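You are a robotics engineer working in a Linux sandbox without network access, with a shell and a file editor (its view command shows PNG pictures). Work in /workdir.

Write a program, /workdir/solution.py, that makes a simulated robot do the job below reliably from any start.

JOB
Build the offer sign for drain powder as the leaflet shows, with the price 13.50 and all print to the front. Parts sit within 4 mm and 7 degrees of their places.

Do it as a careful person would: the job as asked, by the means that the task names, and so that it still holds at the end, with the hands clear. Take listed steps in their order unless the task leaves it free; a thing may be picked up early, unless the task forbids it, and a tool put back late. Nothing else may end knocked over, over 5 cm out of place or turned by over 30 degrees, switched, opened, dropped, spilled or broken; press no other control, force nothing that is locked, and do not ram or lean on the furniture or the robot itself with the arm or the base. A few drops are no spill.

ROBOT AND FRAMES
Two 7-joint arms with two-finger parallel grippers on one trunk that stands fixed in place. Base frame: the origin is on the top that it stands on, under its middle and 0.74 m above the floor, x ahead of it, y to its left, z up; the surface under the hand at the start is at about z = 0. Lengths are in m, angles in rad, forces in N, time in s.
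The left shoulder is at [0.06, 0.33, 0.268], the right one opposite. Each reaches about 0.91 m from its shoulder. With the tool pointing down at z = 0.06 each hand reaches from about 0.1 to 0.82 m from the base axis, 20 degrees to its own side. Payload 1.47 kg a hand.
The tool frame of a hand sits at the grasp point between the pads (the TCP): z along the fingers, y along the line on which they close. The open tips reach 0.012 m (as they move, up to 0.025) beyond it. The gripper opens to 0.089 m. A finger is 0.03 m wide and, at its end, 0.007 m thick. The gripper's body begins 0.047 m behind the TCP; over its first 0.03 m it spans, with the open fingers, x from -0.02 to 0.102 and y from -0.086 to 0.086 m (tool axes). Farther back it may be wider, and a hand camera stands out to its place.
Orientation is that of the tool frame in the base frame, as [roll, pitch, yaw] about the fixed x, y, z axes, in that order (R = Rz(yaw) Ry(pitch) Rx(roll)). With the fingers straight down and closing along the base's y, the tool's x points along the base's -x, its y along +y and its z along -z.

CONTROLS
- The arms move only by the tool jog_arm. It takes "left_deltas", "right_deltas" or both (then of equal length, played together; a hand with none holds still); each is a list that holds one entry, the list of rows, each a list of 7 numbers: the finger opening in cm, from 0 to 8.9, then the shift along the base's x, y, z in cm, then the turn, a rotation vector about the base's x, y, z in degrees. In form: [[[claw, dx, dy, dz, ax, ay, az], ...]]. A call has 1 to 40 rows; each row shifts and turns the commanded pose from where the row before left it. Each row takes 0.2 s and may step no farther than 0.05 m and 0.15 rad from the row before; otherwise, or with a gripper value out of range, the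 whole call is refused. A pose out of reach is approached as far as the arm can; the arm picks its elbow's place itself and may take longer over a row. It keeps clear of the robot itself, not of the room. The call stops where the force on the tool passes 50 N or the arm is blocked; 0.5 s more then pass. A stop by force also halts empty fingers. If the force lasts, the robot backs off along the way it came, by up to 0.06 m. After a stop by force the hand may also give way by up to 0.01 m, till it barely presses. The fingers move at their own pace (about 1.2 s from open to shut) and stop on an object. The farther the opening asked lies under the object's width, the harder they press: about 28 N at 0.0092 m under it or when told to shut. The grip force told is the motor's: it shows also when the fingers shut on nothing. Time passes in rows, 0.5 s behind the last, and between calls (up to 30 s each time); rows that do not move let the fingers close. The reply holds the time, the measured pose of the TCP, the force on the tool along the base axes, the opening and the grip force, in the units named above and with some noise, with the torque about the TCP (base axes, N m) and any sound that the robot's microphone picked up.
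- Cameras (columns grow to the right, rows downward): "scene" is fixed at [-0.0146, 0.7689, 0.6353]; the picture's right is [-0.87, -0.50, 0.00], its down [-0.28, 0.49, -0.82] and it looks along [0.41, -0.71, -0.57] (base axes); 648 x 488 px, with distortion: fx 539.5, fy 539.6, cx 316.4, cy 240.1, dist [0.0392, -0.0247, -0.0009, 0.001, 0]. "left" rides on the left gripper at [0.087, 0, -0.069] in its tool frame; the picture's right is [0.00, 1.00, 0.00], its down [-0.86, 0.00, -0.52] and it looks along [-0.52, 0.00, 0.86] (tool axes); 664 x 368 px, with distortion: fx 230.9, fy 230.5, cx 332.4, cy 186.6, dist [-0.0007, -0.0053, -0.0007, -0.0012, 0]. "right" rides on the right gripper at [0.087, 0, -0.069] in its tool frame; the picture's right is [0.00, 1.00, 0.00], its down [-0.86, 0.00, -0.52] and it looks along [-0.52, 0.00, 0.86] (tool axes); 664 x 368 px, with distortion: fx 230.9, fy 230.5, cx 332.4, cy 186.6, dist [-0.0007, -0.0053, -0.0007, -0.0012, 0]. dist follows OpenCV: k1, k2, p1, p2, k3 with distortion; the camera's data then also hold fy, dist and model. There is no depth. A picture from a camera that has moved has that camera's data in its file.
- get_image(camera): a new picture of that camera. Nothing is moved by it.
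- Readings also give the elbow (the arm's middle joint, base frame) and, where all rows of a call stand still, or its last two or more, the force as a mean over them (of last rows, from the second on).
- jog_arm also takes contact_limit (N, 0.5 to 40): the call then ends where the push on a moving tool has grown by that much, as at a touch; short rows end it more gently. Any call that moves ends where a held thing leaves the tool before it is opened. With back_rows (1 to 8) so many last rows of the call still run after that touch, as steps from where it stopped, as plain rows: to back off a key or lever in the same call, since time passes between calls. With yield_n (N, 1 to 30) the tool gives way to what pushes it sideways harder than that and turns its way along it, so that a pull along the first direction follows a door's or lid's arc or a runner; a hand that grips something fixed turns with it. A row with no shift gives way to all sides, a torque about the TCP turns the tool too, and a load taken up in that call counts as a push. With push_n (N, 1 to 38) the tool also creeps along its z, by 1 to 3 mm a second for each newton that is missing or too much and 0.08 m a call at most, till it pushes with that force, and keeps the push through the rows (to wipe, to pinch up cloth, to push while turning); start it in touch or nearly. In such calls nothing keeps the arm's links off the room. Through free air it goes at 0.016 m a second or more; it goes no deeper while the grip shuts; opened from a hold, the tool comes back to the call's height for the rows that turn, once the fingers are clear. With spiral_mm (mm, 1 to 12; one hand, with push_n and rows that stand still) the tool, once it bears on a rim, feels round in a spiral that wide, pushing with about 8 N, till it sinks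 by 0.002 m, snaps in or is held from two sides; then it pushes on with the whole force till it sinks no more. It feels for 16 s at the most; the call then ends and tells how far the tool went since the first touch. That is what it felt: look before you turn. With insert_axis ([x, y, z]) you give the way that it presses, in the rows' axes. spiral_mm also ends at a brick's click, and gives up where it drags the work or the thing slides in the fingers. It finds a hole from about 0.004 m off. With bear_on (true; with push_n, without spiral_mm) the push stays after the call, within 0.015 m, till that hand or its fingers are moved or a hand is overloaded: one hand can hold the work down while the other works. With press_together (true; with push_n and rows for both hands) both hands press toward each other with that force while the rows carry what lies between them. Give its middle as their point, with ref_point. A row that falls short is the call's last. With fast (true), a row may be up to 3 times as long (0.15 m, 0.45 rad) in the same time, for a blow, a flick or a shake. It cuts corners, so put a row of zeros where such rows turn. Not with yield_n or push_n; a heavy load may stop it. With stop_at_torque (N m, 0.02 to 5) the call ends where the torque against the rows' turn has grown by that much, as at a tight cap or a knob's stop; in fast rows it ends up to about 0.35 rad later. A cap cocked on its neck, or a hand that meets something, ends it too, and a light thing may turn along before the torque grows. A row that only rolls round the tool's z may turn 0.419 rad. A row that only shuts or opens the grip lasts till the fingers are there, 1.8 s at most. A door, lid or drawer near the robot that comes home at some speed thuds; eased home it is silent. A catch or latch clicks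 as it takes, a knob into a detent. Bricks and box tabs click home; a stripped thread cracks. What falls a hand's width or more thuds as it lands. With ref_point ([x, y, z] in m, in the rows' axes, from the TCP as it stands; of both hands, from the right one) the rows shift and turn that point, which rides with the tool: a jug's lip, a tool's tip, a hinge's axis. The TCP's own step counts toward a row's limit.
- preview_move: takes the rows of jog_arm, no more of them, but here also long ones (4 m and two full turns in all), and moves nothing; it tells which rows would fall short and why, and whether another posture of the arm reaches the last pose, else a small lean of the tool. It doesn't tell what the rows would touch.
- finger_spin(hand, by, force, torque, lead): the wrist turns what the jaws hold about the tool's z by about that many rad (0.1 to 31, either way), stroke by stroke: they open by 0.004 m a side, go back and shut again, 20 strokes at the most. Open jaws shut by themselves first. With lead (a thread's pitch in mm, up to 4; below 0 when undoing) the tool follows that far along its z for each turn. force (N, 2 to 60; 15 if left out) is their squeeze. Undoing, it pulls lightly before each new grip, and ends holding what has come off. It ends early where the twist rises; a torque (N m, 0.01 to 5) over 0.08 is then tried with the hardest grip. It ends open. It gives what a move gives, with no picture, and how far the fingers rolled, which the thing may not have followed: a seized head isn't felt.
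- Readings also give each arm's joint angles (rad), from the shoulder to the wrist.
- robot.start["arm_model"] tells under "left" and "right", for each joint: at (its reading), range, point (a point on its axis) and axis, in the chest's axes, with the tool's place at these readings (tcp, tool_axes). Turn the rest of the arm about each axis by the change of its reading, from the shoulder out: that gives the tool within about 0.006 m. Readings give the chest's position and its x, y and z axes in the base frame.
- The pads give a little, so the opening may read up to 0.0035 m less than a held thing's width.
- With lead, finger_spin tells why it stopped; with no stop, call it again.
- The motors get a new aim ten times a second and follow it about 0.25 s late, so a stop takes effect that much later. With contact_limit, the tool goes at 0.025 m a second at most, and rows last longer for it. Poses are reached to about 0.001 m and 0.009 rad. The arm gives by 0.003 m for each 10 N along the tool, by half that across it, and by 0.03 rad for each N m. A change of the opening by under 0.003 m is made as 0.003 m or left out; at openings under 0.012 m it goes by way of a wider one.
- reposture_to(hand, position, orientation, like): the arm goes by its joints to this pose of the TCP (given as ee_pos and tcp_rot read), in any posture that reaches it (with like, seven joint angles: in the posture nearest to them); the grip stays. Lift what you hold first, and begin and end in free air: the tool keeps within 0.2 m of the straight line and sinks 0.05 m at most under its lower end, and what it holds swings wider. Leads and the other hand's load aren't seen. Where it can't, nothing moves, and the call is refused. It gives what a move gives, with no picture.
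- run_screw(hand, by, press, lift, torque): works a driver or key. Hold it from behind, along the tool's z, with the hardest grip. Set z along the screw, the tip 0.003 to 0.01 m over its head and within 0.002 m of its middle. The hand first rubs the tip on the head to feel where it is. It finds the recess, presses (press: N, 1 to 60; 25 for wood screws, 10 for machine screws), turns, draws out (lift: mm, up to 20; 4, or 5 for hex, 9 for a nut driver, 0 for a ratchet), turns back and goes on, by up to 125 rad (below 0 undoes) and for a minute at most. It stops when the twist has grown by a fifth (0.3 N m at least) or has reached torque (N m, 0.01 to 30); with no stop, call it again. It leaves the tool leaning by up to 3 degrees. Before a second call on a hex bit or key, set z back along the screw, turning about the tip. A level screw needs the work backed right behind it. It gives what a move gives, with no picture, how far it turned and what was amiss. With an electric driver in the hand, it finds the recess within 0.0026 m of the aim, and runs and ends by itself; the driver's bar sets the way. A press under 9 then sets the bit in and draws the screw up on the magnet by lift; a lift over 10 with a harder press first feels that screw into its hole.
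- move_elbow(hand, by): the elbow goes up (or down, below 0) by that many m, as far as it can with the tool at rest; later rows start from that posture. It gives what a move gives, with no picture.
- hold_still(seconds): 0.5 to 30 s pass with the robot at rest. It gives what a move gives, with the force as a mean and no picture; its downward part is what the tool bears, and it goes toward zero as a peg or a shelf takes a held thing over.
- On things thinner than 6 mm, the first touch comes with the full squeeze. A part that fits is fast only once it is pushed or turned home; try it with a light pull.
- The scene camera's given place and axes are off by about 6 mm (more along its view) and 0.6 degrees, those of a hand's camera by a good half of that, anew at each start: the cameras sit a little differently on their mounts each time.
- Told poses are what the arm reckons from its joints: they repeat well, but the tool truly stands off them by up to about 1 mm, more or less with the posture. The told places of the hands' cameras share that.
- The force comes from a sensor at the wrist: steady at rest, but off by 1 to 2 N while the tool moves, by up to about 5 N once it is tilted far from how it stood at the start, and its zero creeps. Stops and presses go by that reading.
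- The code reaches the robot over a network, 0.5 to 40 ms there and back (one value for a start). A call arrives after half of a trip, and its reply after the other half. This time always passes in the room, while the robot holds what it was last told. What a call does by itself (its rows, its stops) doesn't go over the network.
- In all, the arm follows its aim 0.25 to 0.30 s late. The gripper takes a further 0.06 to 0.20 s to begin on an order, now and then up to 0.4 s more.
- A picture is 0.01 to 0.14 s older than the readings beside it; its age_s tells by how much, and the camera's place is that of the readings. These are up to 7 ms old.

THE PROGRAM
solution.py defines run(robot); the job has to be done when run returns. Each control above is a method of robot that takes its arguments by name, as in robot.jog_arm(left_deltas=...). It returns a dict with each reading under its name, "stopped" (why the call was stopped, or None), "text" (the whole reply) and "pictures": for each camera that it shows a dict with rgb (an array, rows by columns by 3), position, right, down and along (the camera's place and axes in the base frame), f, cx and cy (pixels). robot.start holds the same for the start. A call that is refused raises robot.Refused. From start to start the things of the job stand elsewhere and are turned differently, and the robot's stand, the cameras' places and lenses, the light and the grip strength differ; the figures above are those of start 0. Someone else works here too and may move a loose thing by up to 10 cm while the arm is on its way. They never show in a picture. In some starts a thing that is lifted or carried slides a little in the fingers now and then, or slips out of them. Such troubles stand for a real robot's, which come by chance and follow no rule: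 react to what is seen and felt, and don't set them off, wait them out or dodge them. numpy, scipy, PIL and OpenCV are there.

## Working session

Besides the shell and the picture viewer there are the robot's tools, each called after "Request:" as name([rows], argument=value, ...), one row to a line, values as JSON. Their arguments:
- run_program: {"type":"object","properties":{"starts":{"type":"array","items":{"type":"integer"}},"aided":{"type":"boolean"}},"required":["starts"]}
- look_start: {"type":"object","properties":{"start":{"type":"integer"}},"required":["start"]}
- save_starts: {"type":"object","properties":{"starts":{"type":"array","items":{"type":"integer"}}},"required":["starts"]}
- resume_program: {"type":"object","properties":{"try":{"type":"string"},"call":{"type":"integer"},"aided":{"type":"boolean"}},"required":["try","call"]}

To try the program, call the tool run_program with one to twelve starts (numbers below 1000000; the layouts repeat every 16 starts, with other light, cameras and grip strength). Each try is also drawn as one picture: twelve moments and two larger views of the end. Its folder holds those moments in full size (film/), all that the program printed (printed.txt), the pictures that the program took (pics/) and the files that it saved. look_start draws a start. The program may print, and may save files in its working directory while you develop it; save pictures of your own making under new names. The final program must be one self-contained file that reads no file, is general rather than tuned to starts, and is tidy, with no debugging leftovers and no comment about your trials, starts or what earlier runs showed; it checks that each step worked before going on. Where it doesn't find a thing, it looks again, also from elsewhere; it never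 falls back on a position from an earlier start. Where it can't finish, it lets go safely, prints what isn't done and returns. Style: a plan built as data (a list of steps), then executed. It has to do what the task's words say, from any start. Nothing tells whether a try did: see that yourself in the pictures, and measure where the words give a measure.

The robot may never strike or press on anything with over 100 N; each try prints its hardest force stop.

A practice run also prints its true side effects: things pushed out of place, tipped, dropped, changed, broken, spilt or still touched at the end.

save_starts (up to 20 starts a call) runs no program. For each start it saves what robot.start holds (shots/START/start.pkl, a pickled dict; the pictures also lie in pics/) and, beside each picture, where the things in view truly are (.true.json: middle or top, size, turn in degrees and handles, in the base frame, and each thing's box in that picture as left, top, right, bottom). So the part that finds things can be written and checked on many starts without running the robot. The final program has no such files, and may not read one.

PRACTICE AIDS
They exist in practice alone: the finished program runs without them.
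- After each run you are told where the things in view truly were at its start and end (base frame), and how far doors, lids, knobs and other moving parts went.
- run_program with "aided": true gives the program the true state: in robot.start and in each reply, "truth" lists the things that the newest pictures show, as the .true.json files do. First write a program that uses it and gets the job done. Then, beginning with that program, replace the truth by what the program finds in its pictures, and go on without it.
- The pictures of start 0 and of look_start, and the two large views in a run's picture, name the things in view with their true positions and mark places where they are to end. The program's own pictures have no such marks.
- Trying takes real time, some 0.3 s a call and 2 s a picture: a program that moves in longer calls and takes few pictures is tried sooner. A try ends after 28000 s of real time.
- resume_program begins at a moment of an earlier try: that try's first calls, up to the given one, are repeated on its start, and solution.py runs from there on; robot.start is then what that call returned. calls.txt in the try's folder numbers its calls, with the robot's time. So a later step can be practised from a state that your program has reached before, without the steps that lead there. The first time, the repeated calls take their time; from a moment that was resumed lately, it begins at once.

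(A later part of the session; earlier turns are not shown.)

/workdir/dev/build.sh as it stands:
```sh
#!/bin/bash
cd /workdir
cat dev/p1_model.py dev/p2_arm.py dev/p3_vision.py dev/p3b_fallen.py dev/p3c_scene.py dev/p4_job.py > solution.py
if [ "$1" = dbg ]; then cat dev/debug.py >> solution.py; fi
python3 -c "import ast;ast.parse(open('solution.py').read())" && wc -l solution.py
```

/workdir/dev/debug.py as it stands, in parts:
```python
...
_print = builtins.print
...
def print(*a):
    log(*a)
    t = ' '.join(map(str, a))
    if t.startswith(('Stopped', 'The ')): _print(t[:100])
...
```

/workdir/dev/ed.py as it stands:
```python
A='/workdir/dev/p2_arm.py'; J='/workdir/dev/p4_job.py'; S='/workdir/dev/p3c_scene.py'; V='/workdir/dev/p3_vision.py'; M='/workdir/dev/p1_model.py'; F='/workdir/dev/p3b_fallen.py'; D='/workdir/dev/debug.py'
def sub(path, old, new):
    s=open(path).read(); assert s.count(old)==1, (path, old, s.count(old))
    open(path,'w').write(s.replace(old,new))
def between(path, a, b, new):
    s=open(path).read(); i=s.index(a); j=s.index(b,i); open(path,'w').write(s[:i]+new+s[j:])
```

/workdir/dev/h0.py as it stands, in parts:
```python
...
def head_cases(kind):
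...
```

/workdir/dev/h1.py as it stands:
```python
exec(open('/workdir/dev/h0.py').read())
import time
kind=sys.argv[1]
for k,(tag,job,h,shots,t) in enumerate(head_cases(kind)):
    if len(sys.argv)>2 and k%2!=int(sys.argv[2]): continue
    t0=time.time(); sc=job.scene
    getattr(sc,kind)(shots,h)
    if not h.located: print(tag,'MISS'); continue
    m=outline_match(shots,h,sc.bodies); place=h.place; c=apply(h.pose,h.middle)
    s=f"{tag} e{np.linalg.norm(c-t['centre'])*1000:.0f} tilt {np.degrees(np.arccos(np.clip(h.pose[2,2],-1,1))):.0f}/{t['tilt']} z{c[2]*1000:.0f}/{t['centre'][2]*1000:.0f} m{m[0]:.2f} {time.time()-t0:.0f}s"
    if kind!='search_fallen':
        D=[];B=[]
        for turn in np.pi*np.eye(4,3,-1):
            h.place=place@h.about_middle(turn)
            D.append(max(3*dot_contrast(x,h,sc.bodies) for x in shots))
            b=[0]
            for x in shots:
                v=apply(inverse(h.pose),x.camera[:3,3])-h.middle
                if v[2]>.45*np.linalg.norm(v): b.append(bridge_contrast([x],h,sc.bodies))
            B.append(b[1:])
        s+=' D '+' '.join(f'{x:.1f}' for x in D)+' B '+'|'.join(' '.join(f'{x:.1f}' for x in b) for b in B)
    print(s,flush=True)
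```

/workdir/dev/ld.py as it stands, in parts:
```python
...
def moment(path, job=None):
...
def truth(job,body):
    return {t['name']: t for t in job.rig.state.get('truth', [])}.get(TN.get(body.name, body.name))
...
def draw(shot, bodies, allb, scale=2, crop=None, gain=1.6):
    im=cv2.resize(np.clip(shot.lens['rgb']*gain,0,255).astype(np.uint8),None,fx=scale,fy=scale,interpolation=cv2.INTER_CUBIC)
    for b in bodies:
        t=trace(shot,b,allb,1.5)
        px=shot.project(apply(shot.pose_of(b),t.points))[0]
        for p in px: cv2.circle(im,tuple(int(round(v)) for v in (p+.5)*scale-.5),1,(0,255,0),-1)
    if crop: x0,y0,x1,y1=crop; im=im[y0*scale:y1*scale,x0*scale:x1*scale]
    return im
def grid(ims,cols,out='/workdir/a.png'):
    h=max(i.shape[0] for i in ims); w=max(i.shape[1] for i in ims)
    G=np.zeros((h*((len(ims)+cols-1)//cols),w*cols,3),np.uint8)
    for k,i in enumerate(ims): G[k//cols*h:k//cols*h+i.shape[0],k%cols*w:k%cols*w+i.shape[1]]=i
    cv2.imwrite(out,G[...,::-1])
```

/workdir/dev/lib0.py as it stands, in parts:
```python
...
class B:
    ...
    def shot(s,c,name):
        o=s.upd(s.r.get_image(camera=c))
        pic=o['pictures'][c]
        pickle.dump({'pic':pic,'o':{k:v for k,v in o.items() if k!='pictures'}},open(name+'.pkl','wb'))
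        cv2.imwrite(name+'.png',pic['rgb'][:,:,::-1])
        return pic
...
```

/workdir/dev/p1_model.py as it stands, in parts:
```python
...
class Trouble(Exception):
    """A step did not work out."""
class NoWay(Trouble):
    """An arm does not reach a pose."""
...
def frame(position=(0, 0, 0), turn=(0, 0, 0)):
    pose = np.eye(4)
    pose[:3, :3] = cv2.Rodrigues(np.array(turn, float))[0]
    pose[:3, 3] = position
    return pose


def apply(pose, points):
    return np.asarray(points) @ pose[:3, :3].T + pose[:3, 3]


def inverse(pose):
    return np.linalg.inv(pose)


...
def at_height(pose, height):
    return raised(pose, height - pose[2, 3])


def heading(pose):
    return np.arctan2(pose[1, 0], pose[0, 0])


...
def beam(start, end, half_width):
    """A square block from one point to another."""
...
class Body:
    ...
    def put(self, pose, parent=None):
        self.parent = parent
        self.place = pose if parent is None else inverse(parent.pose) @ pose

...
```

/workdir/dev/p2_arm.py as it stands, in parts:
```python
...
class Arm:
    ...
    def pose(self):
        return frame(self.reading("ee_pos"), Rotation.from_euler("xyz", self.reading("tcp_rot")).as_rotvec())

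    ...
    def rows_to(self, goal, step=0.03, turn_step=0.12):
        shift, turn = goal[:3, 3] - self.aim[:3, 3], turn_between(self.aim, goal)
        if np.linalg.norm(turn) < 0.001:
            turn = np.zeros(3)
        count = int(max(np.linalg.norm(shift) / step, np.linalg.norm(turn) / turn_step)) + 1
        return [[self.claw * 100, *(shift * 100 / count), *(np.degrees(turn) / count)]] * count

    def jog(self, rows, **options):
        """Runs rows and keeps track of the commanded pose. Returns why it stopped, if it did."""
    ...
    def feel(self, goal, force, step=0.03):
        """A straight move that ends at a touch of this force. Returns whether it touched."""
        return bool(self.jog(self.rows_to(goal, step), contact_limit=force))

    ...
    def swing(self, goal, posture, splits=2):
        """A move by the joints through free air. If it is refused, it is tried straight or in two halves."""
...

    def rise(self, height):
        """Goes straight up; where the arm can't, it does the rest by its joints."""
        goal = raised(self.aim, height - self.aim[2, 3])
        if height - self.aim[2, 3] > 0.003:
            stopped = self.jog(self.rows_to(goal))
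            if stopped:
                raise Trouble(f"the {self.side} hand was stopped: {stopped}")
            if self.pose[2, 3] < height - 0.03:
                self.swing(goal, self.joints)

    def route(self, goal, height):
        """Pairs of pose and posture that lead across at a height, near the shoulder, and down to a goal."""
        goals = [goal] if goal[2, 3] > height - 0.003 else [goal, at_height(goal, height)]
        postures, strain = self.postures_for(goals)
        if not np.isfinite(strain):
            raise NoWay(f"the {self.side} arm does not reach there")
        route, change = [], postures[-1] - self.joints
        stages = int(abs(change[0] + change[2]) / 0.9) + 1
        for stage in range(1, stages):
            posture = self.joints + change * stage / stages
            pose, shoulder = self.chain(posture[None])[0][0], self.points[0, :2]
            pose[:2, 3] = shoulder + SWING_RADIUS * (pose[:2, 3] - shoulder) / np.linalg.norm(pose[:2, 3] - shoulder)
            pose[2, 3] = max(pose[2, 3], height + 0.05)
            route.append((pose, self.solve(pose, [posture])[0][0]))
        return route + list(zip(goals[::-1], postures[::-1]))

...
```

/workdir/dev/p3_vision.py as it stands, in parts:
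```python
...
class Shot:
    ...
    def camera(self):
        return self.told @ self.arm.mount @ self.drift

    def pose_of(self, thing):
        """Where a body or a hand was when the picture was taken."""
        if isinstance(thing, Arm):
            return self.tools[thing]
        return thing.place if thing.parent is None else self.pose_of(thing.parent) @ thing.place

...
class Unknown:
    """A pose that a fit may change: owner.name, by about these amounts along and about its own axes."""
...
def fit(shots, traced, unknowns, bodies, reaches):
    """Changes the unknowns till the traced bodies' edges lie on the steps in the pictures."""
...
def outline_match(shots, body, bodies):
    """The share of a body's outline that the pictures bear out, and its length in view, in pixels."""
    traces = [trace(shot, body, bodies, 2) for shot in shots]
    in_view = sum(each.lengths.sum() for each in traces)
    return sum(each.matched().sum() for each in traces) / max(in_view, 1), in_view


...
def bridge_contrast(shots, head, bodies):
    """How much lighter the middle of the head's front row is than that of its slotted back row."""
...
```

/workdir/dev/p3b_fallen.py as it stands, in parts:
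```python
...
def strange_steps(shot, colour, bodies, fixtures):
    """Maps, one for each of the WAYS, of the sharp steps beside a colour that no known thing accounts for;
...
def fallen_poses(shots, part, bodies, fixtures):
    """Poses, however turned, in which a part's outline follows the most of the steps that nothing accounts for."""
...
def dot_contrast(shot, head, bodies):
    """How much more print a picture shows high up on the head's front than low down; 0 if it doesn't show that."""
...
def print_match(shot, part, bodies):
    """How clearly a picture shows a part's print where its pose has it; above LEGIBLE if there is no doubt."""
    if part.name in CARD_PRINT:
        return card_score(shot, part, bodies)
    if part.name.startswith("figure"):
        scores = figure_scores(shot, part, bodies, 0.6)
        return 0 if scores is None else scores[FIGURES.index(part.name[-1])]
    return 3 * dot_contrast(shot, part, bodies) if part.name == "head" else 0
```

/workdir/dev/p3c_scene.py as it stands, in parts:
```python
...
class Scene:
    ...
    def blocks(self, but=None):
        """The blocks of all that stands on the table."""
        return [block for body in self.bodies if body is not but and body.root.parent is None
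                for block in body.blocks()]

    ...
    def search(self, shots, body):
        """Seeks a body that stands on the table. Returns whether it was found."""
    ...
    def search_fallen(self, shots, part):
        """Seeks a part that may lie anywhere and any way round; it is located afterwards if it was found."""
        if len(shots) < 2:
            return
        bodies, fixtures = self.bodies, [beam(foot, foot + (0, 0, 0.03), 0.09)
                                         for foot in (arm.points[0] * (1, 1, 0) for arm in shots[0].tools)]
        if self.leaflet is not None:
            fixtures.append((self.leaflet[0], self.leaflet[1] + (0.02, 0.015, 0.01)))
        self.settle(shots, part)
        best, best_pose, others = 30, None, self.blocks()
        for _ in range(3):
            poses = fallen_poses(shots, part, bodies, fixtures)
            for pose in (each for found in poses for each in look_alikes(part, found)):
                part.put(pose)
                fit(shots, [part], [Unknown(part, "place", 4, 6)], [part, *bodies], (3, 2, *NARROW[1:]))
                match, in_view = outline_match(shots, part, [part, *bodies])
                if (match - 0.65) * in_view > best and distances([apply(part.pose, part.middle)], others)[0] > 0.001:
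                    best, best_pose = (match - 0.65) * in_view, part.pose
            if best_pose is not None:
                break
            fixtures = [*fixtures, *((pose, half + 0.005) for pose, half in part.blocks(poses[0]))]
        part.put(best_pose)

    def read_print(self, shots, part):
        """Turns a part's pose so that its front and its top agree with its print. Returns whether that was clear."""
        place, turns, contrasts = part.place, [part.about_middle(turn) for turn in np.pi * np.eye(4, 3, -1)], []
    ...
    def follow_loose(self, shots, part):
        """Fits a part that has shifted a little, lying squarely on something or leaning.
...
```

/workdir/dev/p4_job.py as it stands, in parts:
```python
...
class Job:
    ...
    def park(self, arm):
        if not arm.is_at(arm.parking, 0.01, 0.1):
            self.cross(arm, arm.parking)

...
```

```bash
cd /workdir; grep -n "" runs/051_start117/log.txt | sed -n '/\[3[0-9][0-9]\]/,$p' | cut -c1-230 | head -60; tail -5 runs/051_start117/calls.txt; ls runs/051_start117 | tr '\n' ' '
```

```text
83:   [303] turn_over REC right w40 pitch 60 left 1
84:   [304] shut 0.0341 z 0.0390
85:   [305] close_on False w 0.0497
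86:While standing the head up: it did not come along.
87:   [322] follow_loose REC True 3 shots 0.60
88:   [322] read_print REC True 0.62 head at [ 209.3 -301.8   17.2] up [ 0. -1. -0.] err [-1.7 -1.8 -2.8] tilt 90/0
89:   [331] turn_over REC right w40 pitch 45 left 1
90:   [332] shut 0.0341 z 0.0303
91:   [333] close_on False w 0.0497
92:While standing the head up: it did not come along.
93:   [350] follow_loose REC False 3 shots 0.00
94:   [364] search_fallen REC head at [ 209.4 -301.1   19.1] up [-0.   0.1  1. ] err [ 0.4 -0.1 -0.9] tilt 4/0
95:   [379] follow_loose REC True 3 shots 0.93
96:   [379] read_print REC False 0.00 head at [ 210.  -300.6   20. ] up [-0.  0.  1.] err [1.  0.4 0. ] tilt 0/0
97:   [395] turn_over REC left w34 pitch 0 left 0
98:   [396] shut 0.0341 z 0.0293
99:   [396] close_on True w 0.0341
100:   [398] free_slots REC [] of 0
101:   [402] jog_arm STOP stopped in row 38 (left hand): the force on the tool changed by as much as  [0.  0.5 0.7] [ 220.6 -320.8   29. ] w 0.0341 t 776.2
102:   [404] DOWN REC [ 220.5 -320.8   19.7] [ 221. -320.   20.] t0 > [ 221. -320.   20.] t0
103:   [404] put_back PUTBACK [ 220. -320.]
104:   [406] can_move CANNOT left [ 220.6 -320.8  248.8]
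105:   [406] SPLIT 1 [ 1.1  0.8  0.4  1.  -0.3  1.4 -2.5] [ 1.1  0.8  0.4  0.9 -0.3  1.4 -2.5]
106:   [407] can_move CANNOT left [ 219.1 -320.5  217.5]
107:   [407] SPLIT 0 [ 1.1  0.8  0.4  1.  -0.3  1.4 -2.5] [ 1.1  0.8  0.4  1.  -0.3  1.4 -2.5]
108:   [408] can_move CANNOT left [ 219.3 -320.9  202.3]
109:   [408] NOWAY left [ 219.3 -320.9  202.3] [-0. -0. -1.] the left arm finds no way: it found no way there; nothing moved [ 219.7 -320.   186.2]
110:   [408] NOWAY left [ 219.1 -320.5  217.5] [-0. -0. -1.] the left arm finds no way: it found no way there; nothing moved [ 219.7 -320.   186.2]
111:   [408] NOWAY left [ 220.6 -320.8  248.8] [-0. -0. -1.] the left arm finds no way: it found no way there; nothing moved [ 219.7 -320.   186.2]
112:   [410] can_move CANNOT left [ 219.7 -320.   248.8]
113:   [410] SPLIT 1 [ 1.1  0.8  0.4  1.  -0.3  1.4 -2.5] [ 1.1  0.8  0.4  0.9 -0.3  1.4 -2.5]
114:   [411] can_move CANNOT left [ 219.1 -320.1  217.7]
115:   [411] SPLIT 0 [ 1.1  0.8  0.4  1.  -0.3  1.4 -2.5] [ 1.1  0.8  0.4  1.  -0.3  1.4 -2.5]
116:   [412] can_move CANNOT left [ 219.2 -320.4  202.3]
117:   [412] NOWAY left [ 219.2 -320.4  202.3] [-0. -0. -1.] the left arm finds no way: it found no way there; nothing moved [ 220.1 -320.   186.6]
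118:   [412] NOWAY left [ 219.1 -320.1  217.7] [-0. -0. -1.] the left arm finds no way: it found no way there; nothing moved [ 220.1 -320.   186.6]
119:   [412] NOWAY left [ 219.7 -320.   248.8] [-0. -0. -1.] the left arm finds no way: it found no way there; nothing moved [ 220.1 -320.   186.6]
120:   [414] can_move CANNOT left [ 220.1 -320.   248.8]
121:   [414] SPLIT 1 [ 1.1  0.8  0.4  1.  -0.3  1.4 -2.5] [ 1.1  0.8  0.4  0.9 -0.3  1.4 -2.5]
122:   [415] can_move CANNOT left [ 219.1 -320.1  217.7]
123:   [415] SPLIT 0 [ 1.1  0.8  0.4  1.  -0.3  1.4 -2.5] [ 1.1  0.8  0.4  1.  -0.3  1.4 -2.5]
124:   [416] can_move CANNOT left [ 219.2 -320.4  202.4]
125:   [416] NOWAY left [ 219.2 -320.4  202.4] [-0. -0. -1.] the left arm finds no way: it found no way there; nothing moved [ 220.1 -320.   186.7]
126:   [416] NOWAY left [ 219.1 -320.1  217.7] [-0. -0. -1.] the left arm finds no way: it found no way there; nothing moved [ 220.1 -320.   186.7]
127:   [416] NOWAY left [ 220.1 -320.   248.8] [-0. -0. -1.] the left arm finds no way: it found no way there; nothing moved [ 220.1 -320.   186.7]
128:   [418] can_move CANNOT left [ 220.1 -320.   248.8]
129:   [418] SPLIT 1 [ 1.1  0.8  0.4  1.  -0.3  1.4 -2.5] [ 1.1  0.8  0.4  0.9 -0.3  1.4 -2.5]
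130:   [419] can_move CANNOT left [ 219.1 -320.1  217.7]
131:   [419] SPLIT 0 [ 1.1  0.8  0.4  1.  -0.3  1.4 -2.5] [ 1.1  0.8  0.4  1.  -0.3  1.4 -2.5]
132:   [420] can_move CANNOT left [ 219.2 -320.4  202.4]
133:   [420] NOWAY left [ 219.2 -320.4  202.4] [-0. -0. -1.] the left arm finds no way: it found no way there; nothing moved [ 220.1 -320.   186.7]
134:   [420] NOWAY left [ 219.1 -320.1  217.7] [-0. -0. -1.] the left arm finds no way: it found no way there; nothing moved [ 220.1 -320.   186.7]
135:   [420] NOWAY left [ 220.1 -320.   248.8] [-0. -0. -1.] the left arm finds no way: it found no way there; nothing moved [ 220.1 -320.   186.7]
136:   [422] can_move CANNOT left [ 220.1 -320.   248.8]
137:   [422] SPLIT 1 [ 1.1  0.8  0.4  1.  -0.3  1.4 -2.5] [ 1.1  0.8  0.4  0.9 -0.3  1.4 -2.5]
138:   [423] can_move CANNOT left [ 219.1 -320.1  217.7]
139:   [423] SPLIT 0 [ 1.1  0.8  0.4  1.  -0.3  1.4 -2.5] [ 1.1  0.8  0.4  1.  -0.3  1.4 -2.5]
140:   [424] can_move CANNOT left [ 219.2 -320.4  202.4]
141:   [424] NOWAY left [ 219.2 -320.4  202.4] [-0. -0. -1.] the left arm finds no way: it found no way there; nothing moved [ 220.1 -320.   186.7]
142:   [424] NOWAY left [ 219.1 -320.1  217.7] [-0. -0. -1.] the left arm finds no way: it found no way there; nothing moved [ 220.1 -320.   186.7]
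700 864.7 s preview_move
701 865.7 s jog_arm
702 865.8 s preview_move
703 865.9 s preview_move
704 866.0 s preview_move
calls.txt film film.png log.txt pics printed.txt s010.pkl s013.pkl s017.pkl s023.pkl s029.pkl s042.pkl s045.pkl s049.pkl s055.pkl s061.pkl s066.pkl s081.pkl s084.pkl s088.pkl s090.pkl s096.pkl s099.pkl s107.pkl s115.pkl s122.pkl s129.pkl s135.pkl s138.pkl s142.pkl s144.pkl s150.pkl s153.pkl s160.pkl s175.pkl s178.pkl s182.pkl s184.pkl s201.pkl s205.pkl s209.pkl s212.pkl s215.pkl s227.pkl s230.pkl s243.pkl s246.pkl s249.pkl s252.pkl s256.pkl s261.pkl s267.pkl s284.pkl s289.pkl s294.pkl s312.pkl s317.pkl s322.pkl s340.pkl s345.pkl s350.pkl s355.pkl s358.pkl s361.pkl s364.pkl s368.pkl s373.pkl s379.pkl solution.py 
```

```bash
cd /workdir; cat > /tmp/e.py <<'EOF'
exec(open('/workdir/dev/ed.py').read())
between(A, "    def rise(self, height):", "    def route(self, goal, height):", '''    def rise(self, height):
        """Goes straight up; where the arm can't, it goes on by its joints, or farther from the shoulders."""
        for _ in range(4):
            goal = at_height(self.aim, height)
            if height - self.aim[2, 3] > 0.003 and (stopped := self.jog(self.rows_to(goal))):
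                raise Trouble(f"the {self.side} hand was stopped: {stopped}")
            if self.pose[2, 3] > height - 0.03:
                return
            with suppress(NoWay):
                return self.swing(goal, self.joints)
            away = min(((self.aim[:3, 3] - arm.points[0]) * (1, 1, 0) for arm in (self, self.other)), key=np.linalg.norm)
            self.feel(frame(0.03 * away / np.linalg.norm(away)) @ self.aim, 6)
        raise NoWay(f"the {self.side} hand does not get up")

''')
sub(F, '''    return 3 * dot_contrast(shot, part, bodies) if part.name == "head" else 0
''', '''    if part.name != "head":
        return 0
    view = apply(inverse(shot.pose_of(part)), shot.camera[:3, 3]) - part.middle
    slots = bridge_contrast([shot], part, bodies) if view[2] > 0.45 * np.linalg.norm(view) else 0
    return max(3 * dot_contrast(shot, part, bodies), 1.1 * slots)
''')
EOF
python3 /tmp/e.py; sed -i 's/job.scene.wobbly = \[job.kit\[n\] for n in s\[.wobbly.\]\]/job.scene.wobbly = {{job.kit[n]: frame(next(f.seat for f in FITTINGS if f.part == n)) for n in s["wobbly"]}}/' dev/resume.py; grep -n wobbly dev/resume.py; awk 'length>120' dev/p[1-4]*.py
```

```text
35:        job.scene.leaflet = s['leaflet']; job.scene.wobbly = {{job.kit[n]: frame(next(f.seat for f in FITTINGS if f.part == n)) for n in s["wobbly"]}}
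            away = min(((self.aim[:3, 3] - arm.points[0]) * (1, 1, 0) for arm in (self, self.other)), key=np.linalg.norm)
```

```bash
cd /workdir; cat > /tmp/e.py <<'EOF'
exec(open('/workdir/dev/ed.py').read())
sub(A, '''            away = min(((self.aim[:3, 3] - arm.points[0]) * (1, 1, 0) for arm in (self, self.other)), key=np.linalg.norm)
''', '''            shoulders = np.array([arm.points[0] for arm in (self, self.other)])
            away = min((self.aim[:3, 3] - shoulders) * (1, 1, 0), key=np.linalg.norm)
''')
EOF
python3 /tmp/e.py; awk 'length>120' dev/p[1-4]*.py
cat > /tmp/x_rise.py <<'EOF'
def body(job, part):
    arm = job.rig.arms['left']; arm.aim = arm.pose; arm.claw = arm.width
    _print('from', arm.pose[:3, 3] * 1000)
    arm.rise(0.25); _print('rose', arm.pose[:3, 3] * 1000)
    arm.rise(0.30); _print('rose', arm.pose[:3, 3] * 1000)
    job.park(arm); _print('parked', arm.pose[:3, 3] * 1000)
EOF
python3 dev/resume.py -x /tmp/x_rise.py 051_start117:379:head
```

```text
2273 solution.py
051_start117 call 384 t 720.7
```

Request:
resume_program(try="051_start117", call=413, aided=true)

```text
start 117: the program ran to its end; ended at 800 s after 17 calls; force stops 0; side effects: none; picture: runs/052_start117/film.png
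truly, at the start (base frame, m): sign post middle [0.205, -0.056, 0.066], turned -94.0 degrees; sign head middle [0.216, -0.392, 0.02], turned -142.0 degrees; figure one tile middle [0.449, 0.063, 0.038], turned -107.0 degrees; figure three tile middle [0.465, 0.115, 0.038], turned -107.0 degrees; figure five tile middle [0.406, 0.161, 0.038], turned -107.0 degrees; figure zero tile middle [0.358, 0.007, 0.038], turned -107.0 degrees; offer card middle [0.434, -0.487, 0.067], turned -103.0 degrees; drain powder card middle [0.387, -0.383, 0.036], turned -103.0 degrees; figure two tile middle [0.374, 0.058, 0.038], turned -107.0 degrees; figure eight tile middle [0.39, 0.11, 0.038], turned -107.0 degrees; figure seven tile middle [0.433, 0.012, 0.038], turned -107.0 degrees; figure holder middle [0.415, 0.074, 0.009], turned -107.0 degrees; leaflet middle [0.631, -0.161, 0.133], turned -87.0 degrees; sign base middle [0.32, -0.15, 0.021], turned -90.0 degrees; card holder middle [0.407, -0.449, 0.011], turned -103.0 degrees; floor cleaner card middle [0.359, -0.499, 0.036], turned -103.0 degrees
truly, at the end (base frame, m): sign post middle [0.332, -0.15, 0.074], turned -90.0 degrees; sign head middle [0.221, -0.32, 0.02], turned -45.0 degrees; figure one tile middle [0.449, 0.063, 0.038], turned -107.0 degrees; figure three tile middle [0.465, 0.115, 0.038], turned -107.0 degrees; figure five tile middle [0.406, 0.161, 0.038], turned -107.0 degrees; figure zero tile middle [0.358, 0.007, 0.038], turned -107.0 degrees; offer card middle [0.434, -0.487, 0.067], turned -103.0 degrees; drain powder card middle [0.28, -0.15, 0.04], turned -90.0 degrees
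from [ 219.4 -320.1  186.2]
rose [ 250.1 -317.9  249.2]
rose [ 250.  -317.7  270.5]
parked [-419.2  460.   379.3]
```

```bash
cd /workdir; cat dev/h0.py; sed -n 55,83p runs/051_start117/log.txt | cut -c1-200
```

```text
# all searches / circles for a fallen head, with the truth
exec(open('/workdir/dev/ld.py').read())
import re
def head_cases(kind):
    for d in sorted(glob.glob('/workdir/runs/0[345]*_start*')):
        if not os.path.exists(d+'/log.txt'): continue
        L=open(d+'/log.txt').read().split('\n')
        fs=sorted(glob.glob(d+'/s*.pkl'),key=lambda f:int(os.path.basename(f)[1:-4]))
        for i,l in enumerate(L):
            m=re.match(r'\s+\[(\d+)\] %s REC (.*)'%kind,l)
            if not m: continue
            count=4 if kind=='search_fallen' else int(m[2].split()[1]) if 'shots' in m[2] else 0
            if not count: continue
            use=[f for f in fs if int(os.path.basename(f)[1:-4])<=int(m[1])][-count:]
            try:
                job=None; shots=[]; t=None
                for f in use:
                    job,s=moment(f,job); shots.append(s); t=truth(job,job.kit['head']) or t
            except Exception as e: continue
            if job is None: continue
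            h=job.kit["head"]
            done=[x for x in L[:i] if x.startswith('Done')]
            if not done or 'the post' not in done[-1] or t is None: continue
            if (kind=='search_fallen')==h.located: continue
            yield f"{d.split('/')[-1][1:3]}_{d.split('start')[1]}:{m[1]}",job,h,shots,t
if sys.argv[0].endswith('h0.py'):
    for kind in ('search_fallen','follow_loose'):
        print(kind,[(tag,len(s),t['tilt']) for tag,j,h,s,t in head_cases(kind)])
Done: fit the post.
   [160] choose_hold head left shift 0 pitch 30 x 1
   [175] follow True head by [-1.7 -0.5 -0.7] 0.94 head err [-0.6 -0.2 -0.7] yaw 0.4 tilt 0 |
   [178] follow True head by [-0.2  0.1  0.2] 0.94 head err [-0.8 -0.2 -0.5] yaw 0.4 tilt 0 |
   [181] shut 0.0341 z 0.0342
   [181] close_on True w 0.0341
   [182] held head err [-0.6  0.5 -0.5] yaw 0.4 tilt 0 w 0.0341
   [184] held head err [-0.2  0.5 -0.9] yaw 0.4 tilt 0 w 0.0341
   [184] follow_held True 0.97 head err [-0.6  0.2 -0.1] yaw 0.3 tilt 0
   [184] has_slid False head
   [187] reposture_to STOP stopped (left hand): the held thing left the tool; the commanded pose is no [-0.5 -0.3 -0.1] [ 159.8 -290.2  374.4] w 0.0216 t 320.3
While fitting the head: the left arm was stopped: stopped (left hand): the held thing left the tool; the commanded pose is now the measured one.
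   [201] follow True base by [ 0.1  0.3 -0.3] 0.97 base err [ 1.1  0.6 -0. ] yaw 0.0 tilt 0 | post err [ 1.1  0.7 -0. ] yaw -0.0 tilt 0 |
   [201] shows False head 0.08 head err [119.1 148.8 114. ] yaw -41.0 tilt 0
   [205] follow True base by [ 0.3 -0.1 -0.2] 0.98 base err [ 1.4  0.5 -0.2] yaw 0.1 tilt 0 | post err [ 1.3  0.8 -0.2] yaw 0.1 tilt 0 |
   [205] shows False head 0.10 head err [119.2 149.  113.8] yaw -40.9 tilt 0
   [209] follow True base by [-0.4  0.2  0. ] 0.97 base err [ 1.   0.7 -0.2] yaw 0.2 tilt 0 | post err [ 0.8  0.7 -0.2] yaw 0.2 tilt 0 |
   [209] shows False head 0.29 head err [118.7 148.6 113.8] yaw -40.8 tilt 0
   [230] search_fallen REC NOT FOUND
   [252] search_fallen REC head at [ 210.5 -298.5   11.2] up [-0.   1.  -0.1] err [-3.5 -0.5 -8.8] tilt 99/0
   [267] follow_loose REC True 3 shots 0.63
   [267] read_print REC True 0.70 head at [ 212.1 -298.8   17.2] up [-0. -1. -0.] err [-1.9 -0.8 -2.8] tilt 90/0
   [275] turn_over REC right w40 pitch 45 left 1
   [276] shut 0.0341 z 0.0303
   [277] close_on False w 0.0497
While standing the head up: it did not come along.
   [294] follow_loose REC True 3 shots 0.60
   [294] read_print REC True 0.75 head at [ 211.3 -300.6   17.4] up [ 0. -1. -0.] err [-1.7 -1.6 -2.6] tilt 90/0
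   [303] turn_over REC right w40 pitch 60 left 1
```

```bash
cd /workdir; cat > dev/h6.py <<'EOF'
exec(open('/workdir/dev/ld.py').read())
job=None; shots=[]
for n in (212,215,227,230):
    job,s=moment(f'/workdir/runs/051_start117/s{n}.pkl',job); shots.append(s)
sc=job.scene; h=job.kit['head']
t=truth(job,h); print(t['centre'],t['yaw'])
true=frame((*t['centre'][:2],0),(0,0,np.radians(t['yaw'])))
bodies=sc.bodies
fixtures=[beam(foot, foot + (0, 0, 0.03), 0.09) for foot in (arm.points[0] * (1, 1, 0) for arm in shots[0].tools)]
ims=[]
for s in shots:
    st,free=strange_steps(s,'red',bodies,fixtures)
    h.put(true); im=draw(s,[h],[h,*bodies],1); h.put(None)
    ims+= [im, np.uint8(np.dstack([st.max(0)*255,st.max(0)*255,free*80]))]
grid(ims,2)
for p in fallen_poses(shots,h,bodies,fixtures)[:5]: print(apply(p,h.middle)*1000,p[2,:3])
h.put(true); fit(shots,[h],[Unknown(h,'place',4,6)],[h,*bodies],(3,2,2,1.5,1.5)); print(outline_match(shots,h,[h,*bodies]))
EOF
python3 dev/h6.py
```

```text
[0.214, -0.298, 0.02] -49.0
[ 202.9 -308.4   24.9] [ 0.1  1.  -0.2]
[ 201.6 -305.8   29.6] [ 0.   1.  -0.2]
[ 201.6 -309.2   28.7] [ 0.   0.9 -0.3]
[ 201.6 -309.6   28.4] [ 0.   0.9 -0.3]
[ 199.  -309.8   28.1] [ 0.   0.8 -0.5]
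(np.float64(0.8445641603953487), np.float64(1032.7120381933328))
```

View /workdir/a.png

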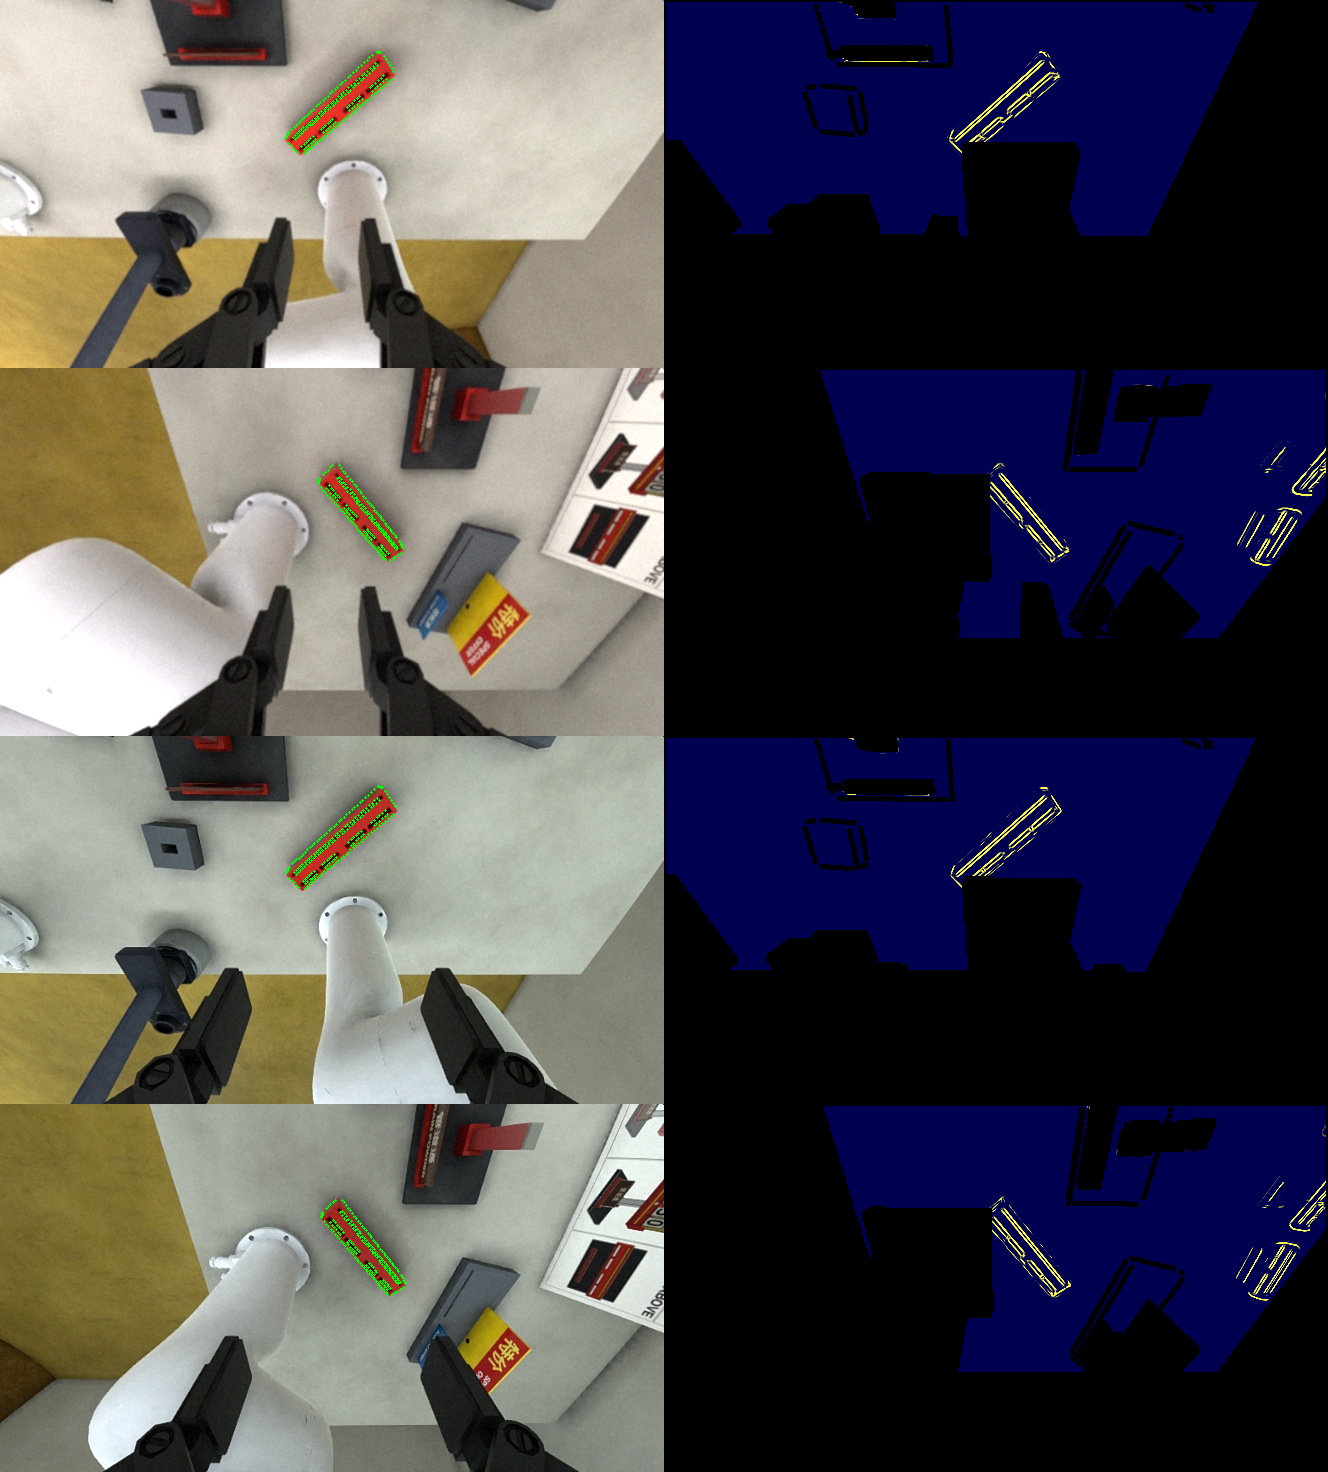

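```bash
cd /workdir; cat > /tmp/e.py <<'EOF'
exec(open('/workdir/dev/ed.py').read())
sub(S, '''part.blocks(poses[0]))]
        part.put(best_pose)
''', '''part.blocks(poses[0]))]
        part.put(best_pose)
        if part.thick and not part.located:
            self.search(shots, part)
''')
EOF
python3 /tmp/e.py; nproc; (python3 dev/h1.py search_fallen 0 > /tmp/h1a.txt 2>&1 & python3 dev/h1.py search_fallen 1 > /tmp/h1b.txt 2>&1; wait); cat /tmp/h1a.txt /tmp/h1b.txt
```

```text
2
33_8:193 e1 tilt 88/90 z16/17 m0.99 16s
34_9:321 e1 tilt 91/90 z17/17 m0.97 16s
46_92:198 e1 tilt 0/0 z19/20 m0.89 16s
47_96:464 e2 tilt 90/90 z16/17 m0.85 16s
47_98:560 e1 tilt 90/90 z17/17 m0.86 17s
51_114:210 e1 tilt 179/0 z20/20 m0.94 16s
51_117:252 e1 tilt 1/0 z20/20 m0.94 30s
34_8:193 e1 tilt 180/180 z20/20 m0.98 16s
46_84:192 e2 tilt 92/90 z17/17 m0.98 16s
47_96:319 e1 tilt 90/90 z16/17 m0.90 16s
47_96:534 e1 tilt 90/90 z86/86 m0.97 16s
47_98:707 e2 tilt 90/90 z18/17 m0.94 16s
51_117:230 e1 tilt 0/0 z20/20 m0.69 53s
51_117:364 e2 tilt 180/0 z19/20 m0.94 31s
```

```bash
cd /workdir; cat > dev/h7.py <<'EOF'
exec(open('/workdir/dev/h0.py').read())
for k,(tag,job,h,shots,t) in enumerate(head_cases('follow_loose')):
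    if k%2!=int(sys.argv[1]): continue
    sc=job.scene
    if not sc.follow_loose(shots,h): print(tag,'MISS',len(shots)); continue
    r=sc.read_print(shots,h); c=apply(h.pose,h.middle)
    print(tag,r,f"{max(print_match(x,h,sc.bodies) for x in shots):.2f} e{np.linalg.norm(c-t['centre'])*1000:.0f} tilt {np.degrees(np.arccos(np.clip(h.pose[2,2],-1,1))):.0f}/{t['tilt']} yaw {np.degrees(heading(h.pose)):.0f}/{t['yaw']}",flush=True)
EOF
(python3 dev/h7.py 0 > /tmp/h1a.txt 2>&1 & python3 dev/h7.py 1 > /tmp/h1b.txt 2>&1; wait); cat /tmp/h1a.txt /tmp/h1b.txt
```

```text
33_8:222 True 3.79 e1 tilt 90/90 yaw 21/21.0
33_8:302 True 2.97 e1 tilt 90/90 yaw -84/45.0
33_8:346 True 3.09 e1 tilt 90/90 yaw -53/45.0
33_8:391 True 2.94 e1 tilt 90/90 yaw -61/45.0
33_8:436 True 3.07 e1 tilt 90/90 yaw 21/45.0
34_8:221 True 1.62 e1 tilt 180/180 yaw 13/13.0
34_8:323 True 1.95 e1 tilt 0/0 yaw -135/-135.0
46_84:234 False 0.15 e1 tilt 90/90 yaw 122/121.0
46_84:329 True 1.69 e1 tilt 0/0 yaw -0/0.0
47_96:339 False 0.00 e1 tilt 90/90 yaw 117/-63.0
47_96:451 MISS 4
47_96:522 True 2.94 e1 tilt 90/90 yaw -19/46.0
47_96:591 True 2.91 e1 tilt 90/90 yaw -29/90.0
47_98:580 True 3.13 e1 tilt 90/90 yaw -95/-95.0
47_98:695 MISS 4
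47_98:785 True 3.09 e1 tilt 90/90 yaw -68/-180.0
51_114:225 True 1.00 e1 tilt 0/0 yaw -2/-2.0
51_117:267 True 0.74 e1 tilt 0/0 yaw -49/-49.0
51_117:322 True 0.75 e1 tilt 0/0 yaw -48/-48.0
51_117:379 True 0.75 e1 tilt 0/0 yaw -49/-49.0
33_8:280 True 3.11 e1 tilt 90/90 yaw -99/45.0
33_8:324 True 3.02 e1 tilt 90/90 yaw 178/45.0
33_8:369 True 3.11 e1 tilt 90/90 yaw -76/45.0
33_8:413 True 2.90 e1 tilt 90/90 yaw -101/45.0
33_8:459 True 3.01 e1 tilt 90/90 yaw -127/45.0
34_8:281 True 1.66 e1 tilt 90/90 yaw -121/90.0
34_9:341 False 0.21 e1 tilt 90/90 yaw 89/89.0
46_84:291 True 2.59 e0 tilt 90/90 yaw -155/-135.0
46_92:218 True 1.46 e1 tilt 0/0 yaw 138/138.0
47_96:397 False 0.03 e1 tilt 90/90 yaw 135/-45.0
47_96:484 False 0.00 e1 tilt 90/90 yaw 134/-46.0
47_96:554 True 2.98 e1 tilt 90/90 yaw -53/46.0
47_96:631 True 1.97 e1 tilt 0/0 yaw -90/-90.0
47_98:626 True 3.37 e1 tilt 90/90 yaw -90/-90.0
47_98:738 True 3.15 e1 tilt 90/90 yaw -102/-101.0
47_98:843 True 2.33 e1 tilt 0/0 yaw -0/0.0
51_114:273 True 1.64 e1 tilt 0/0 yaw 0/0.0
51_117:294 True 0.73 e1 tilt 0/0 yaw -49/-49.0
51_117:350 True 0.69 e1 tilt 0/0 yaw -49/-49.0
```

```bash
cd /workdir; dev/build.sh dbg; mkdir -p dev/old9; cp dev/p[1-4]*.py dev/old9/; cat dev/sum.sh
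```

```text
2275 solution.py
#!/bin/bash
# summary of the logs of a run number
for d in $(ls -d /workdir/runs/$1_start* | sort -t t -k3 -V); do echo "== $(basename $d) $(grep -sc '^Done' $d/log.txt) done; stops $(grep -sc STOP $d/log.txt) graze $(grep -sc GRAZE $d/log.txt)"; grep -sE "left the tool|INEXACT|DRAW|NOWAY|CANNOT|(follow|shows|search|held) False|NONE|While|Stopped|PUTBACK|SEEK|sound|not clear|REC|SPLIT|close_on False|shut " $d/log.txt | cut -c1-${2:-200}; done
```

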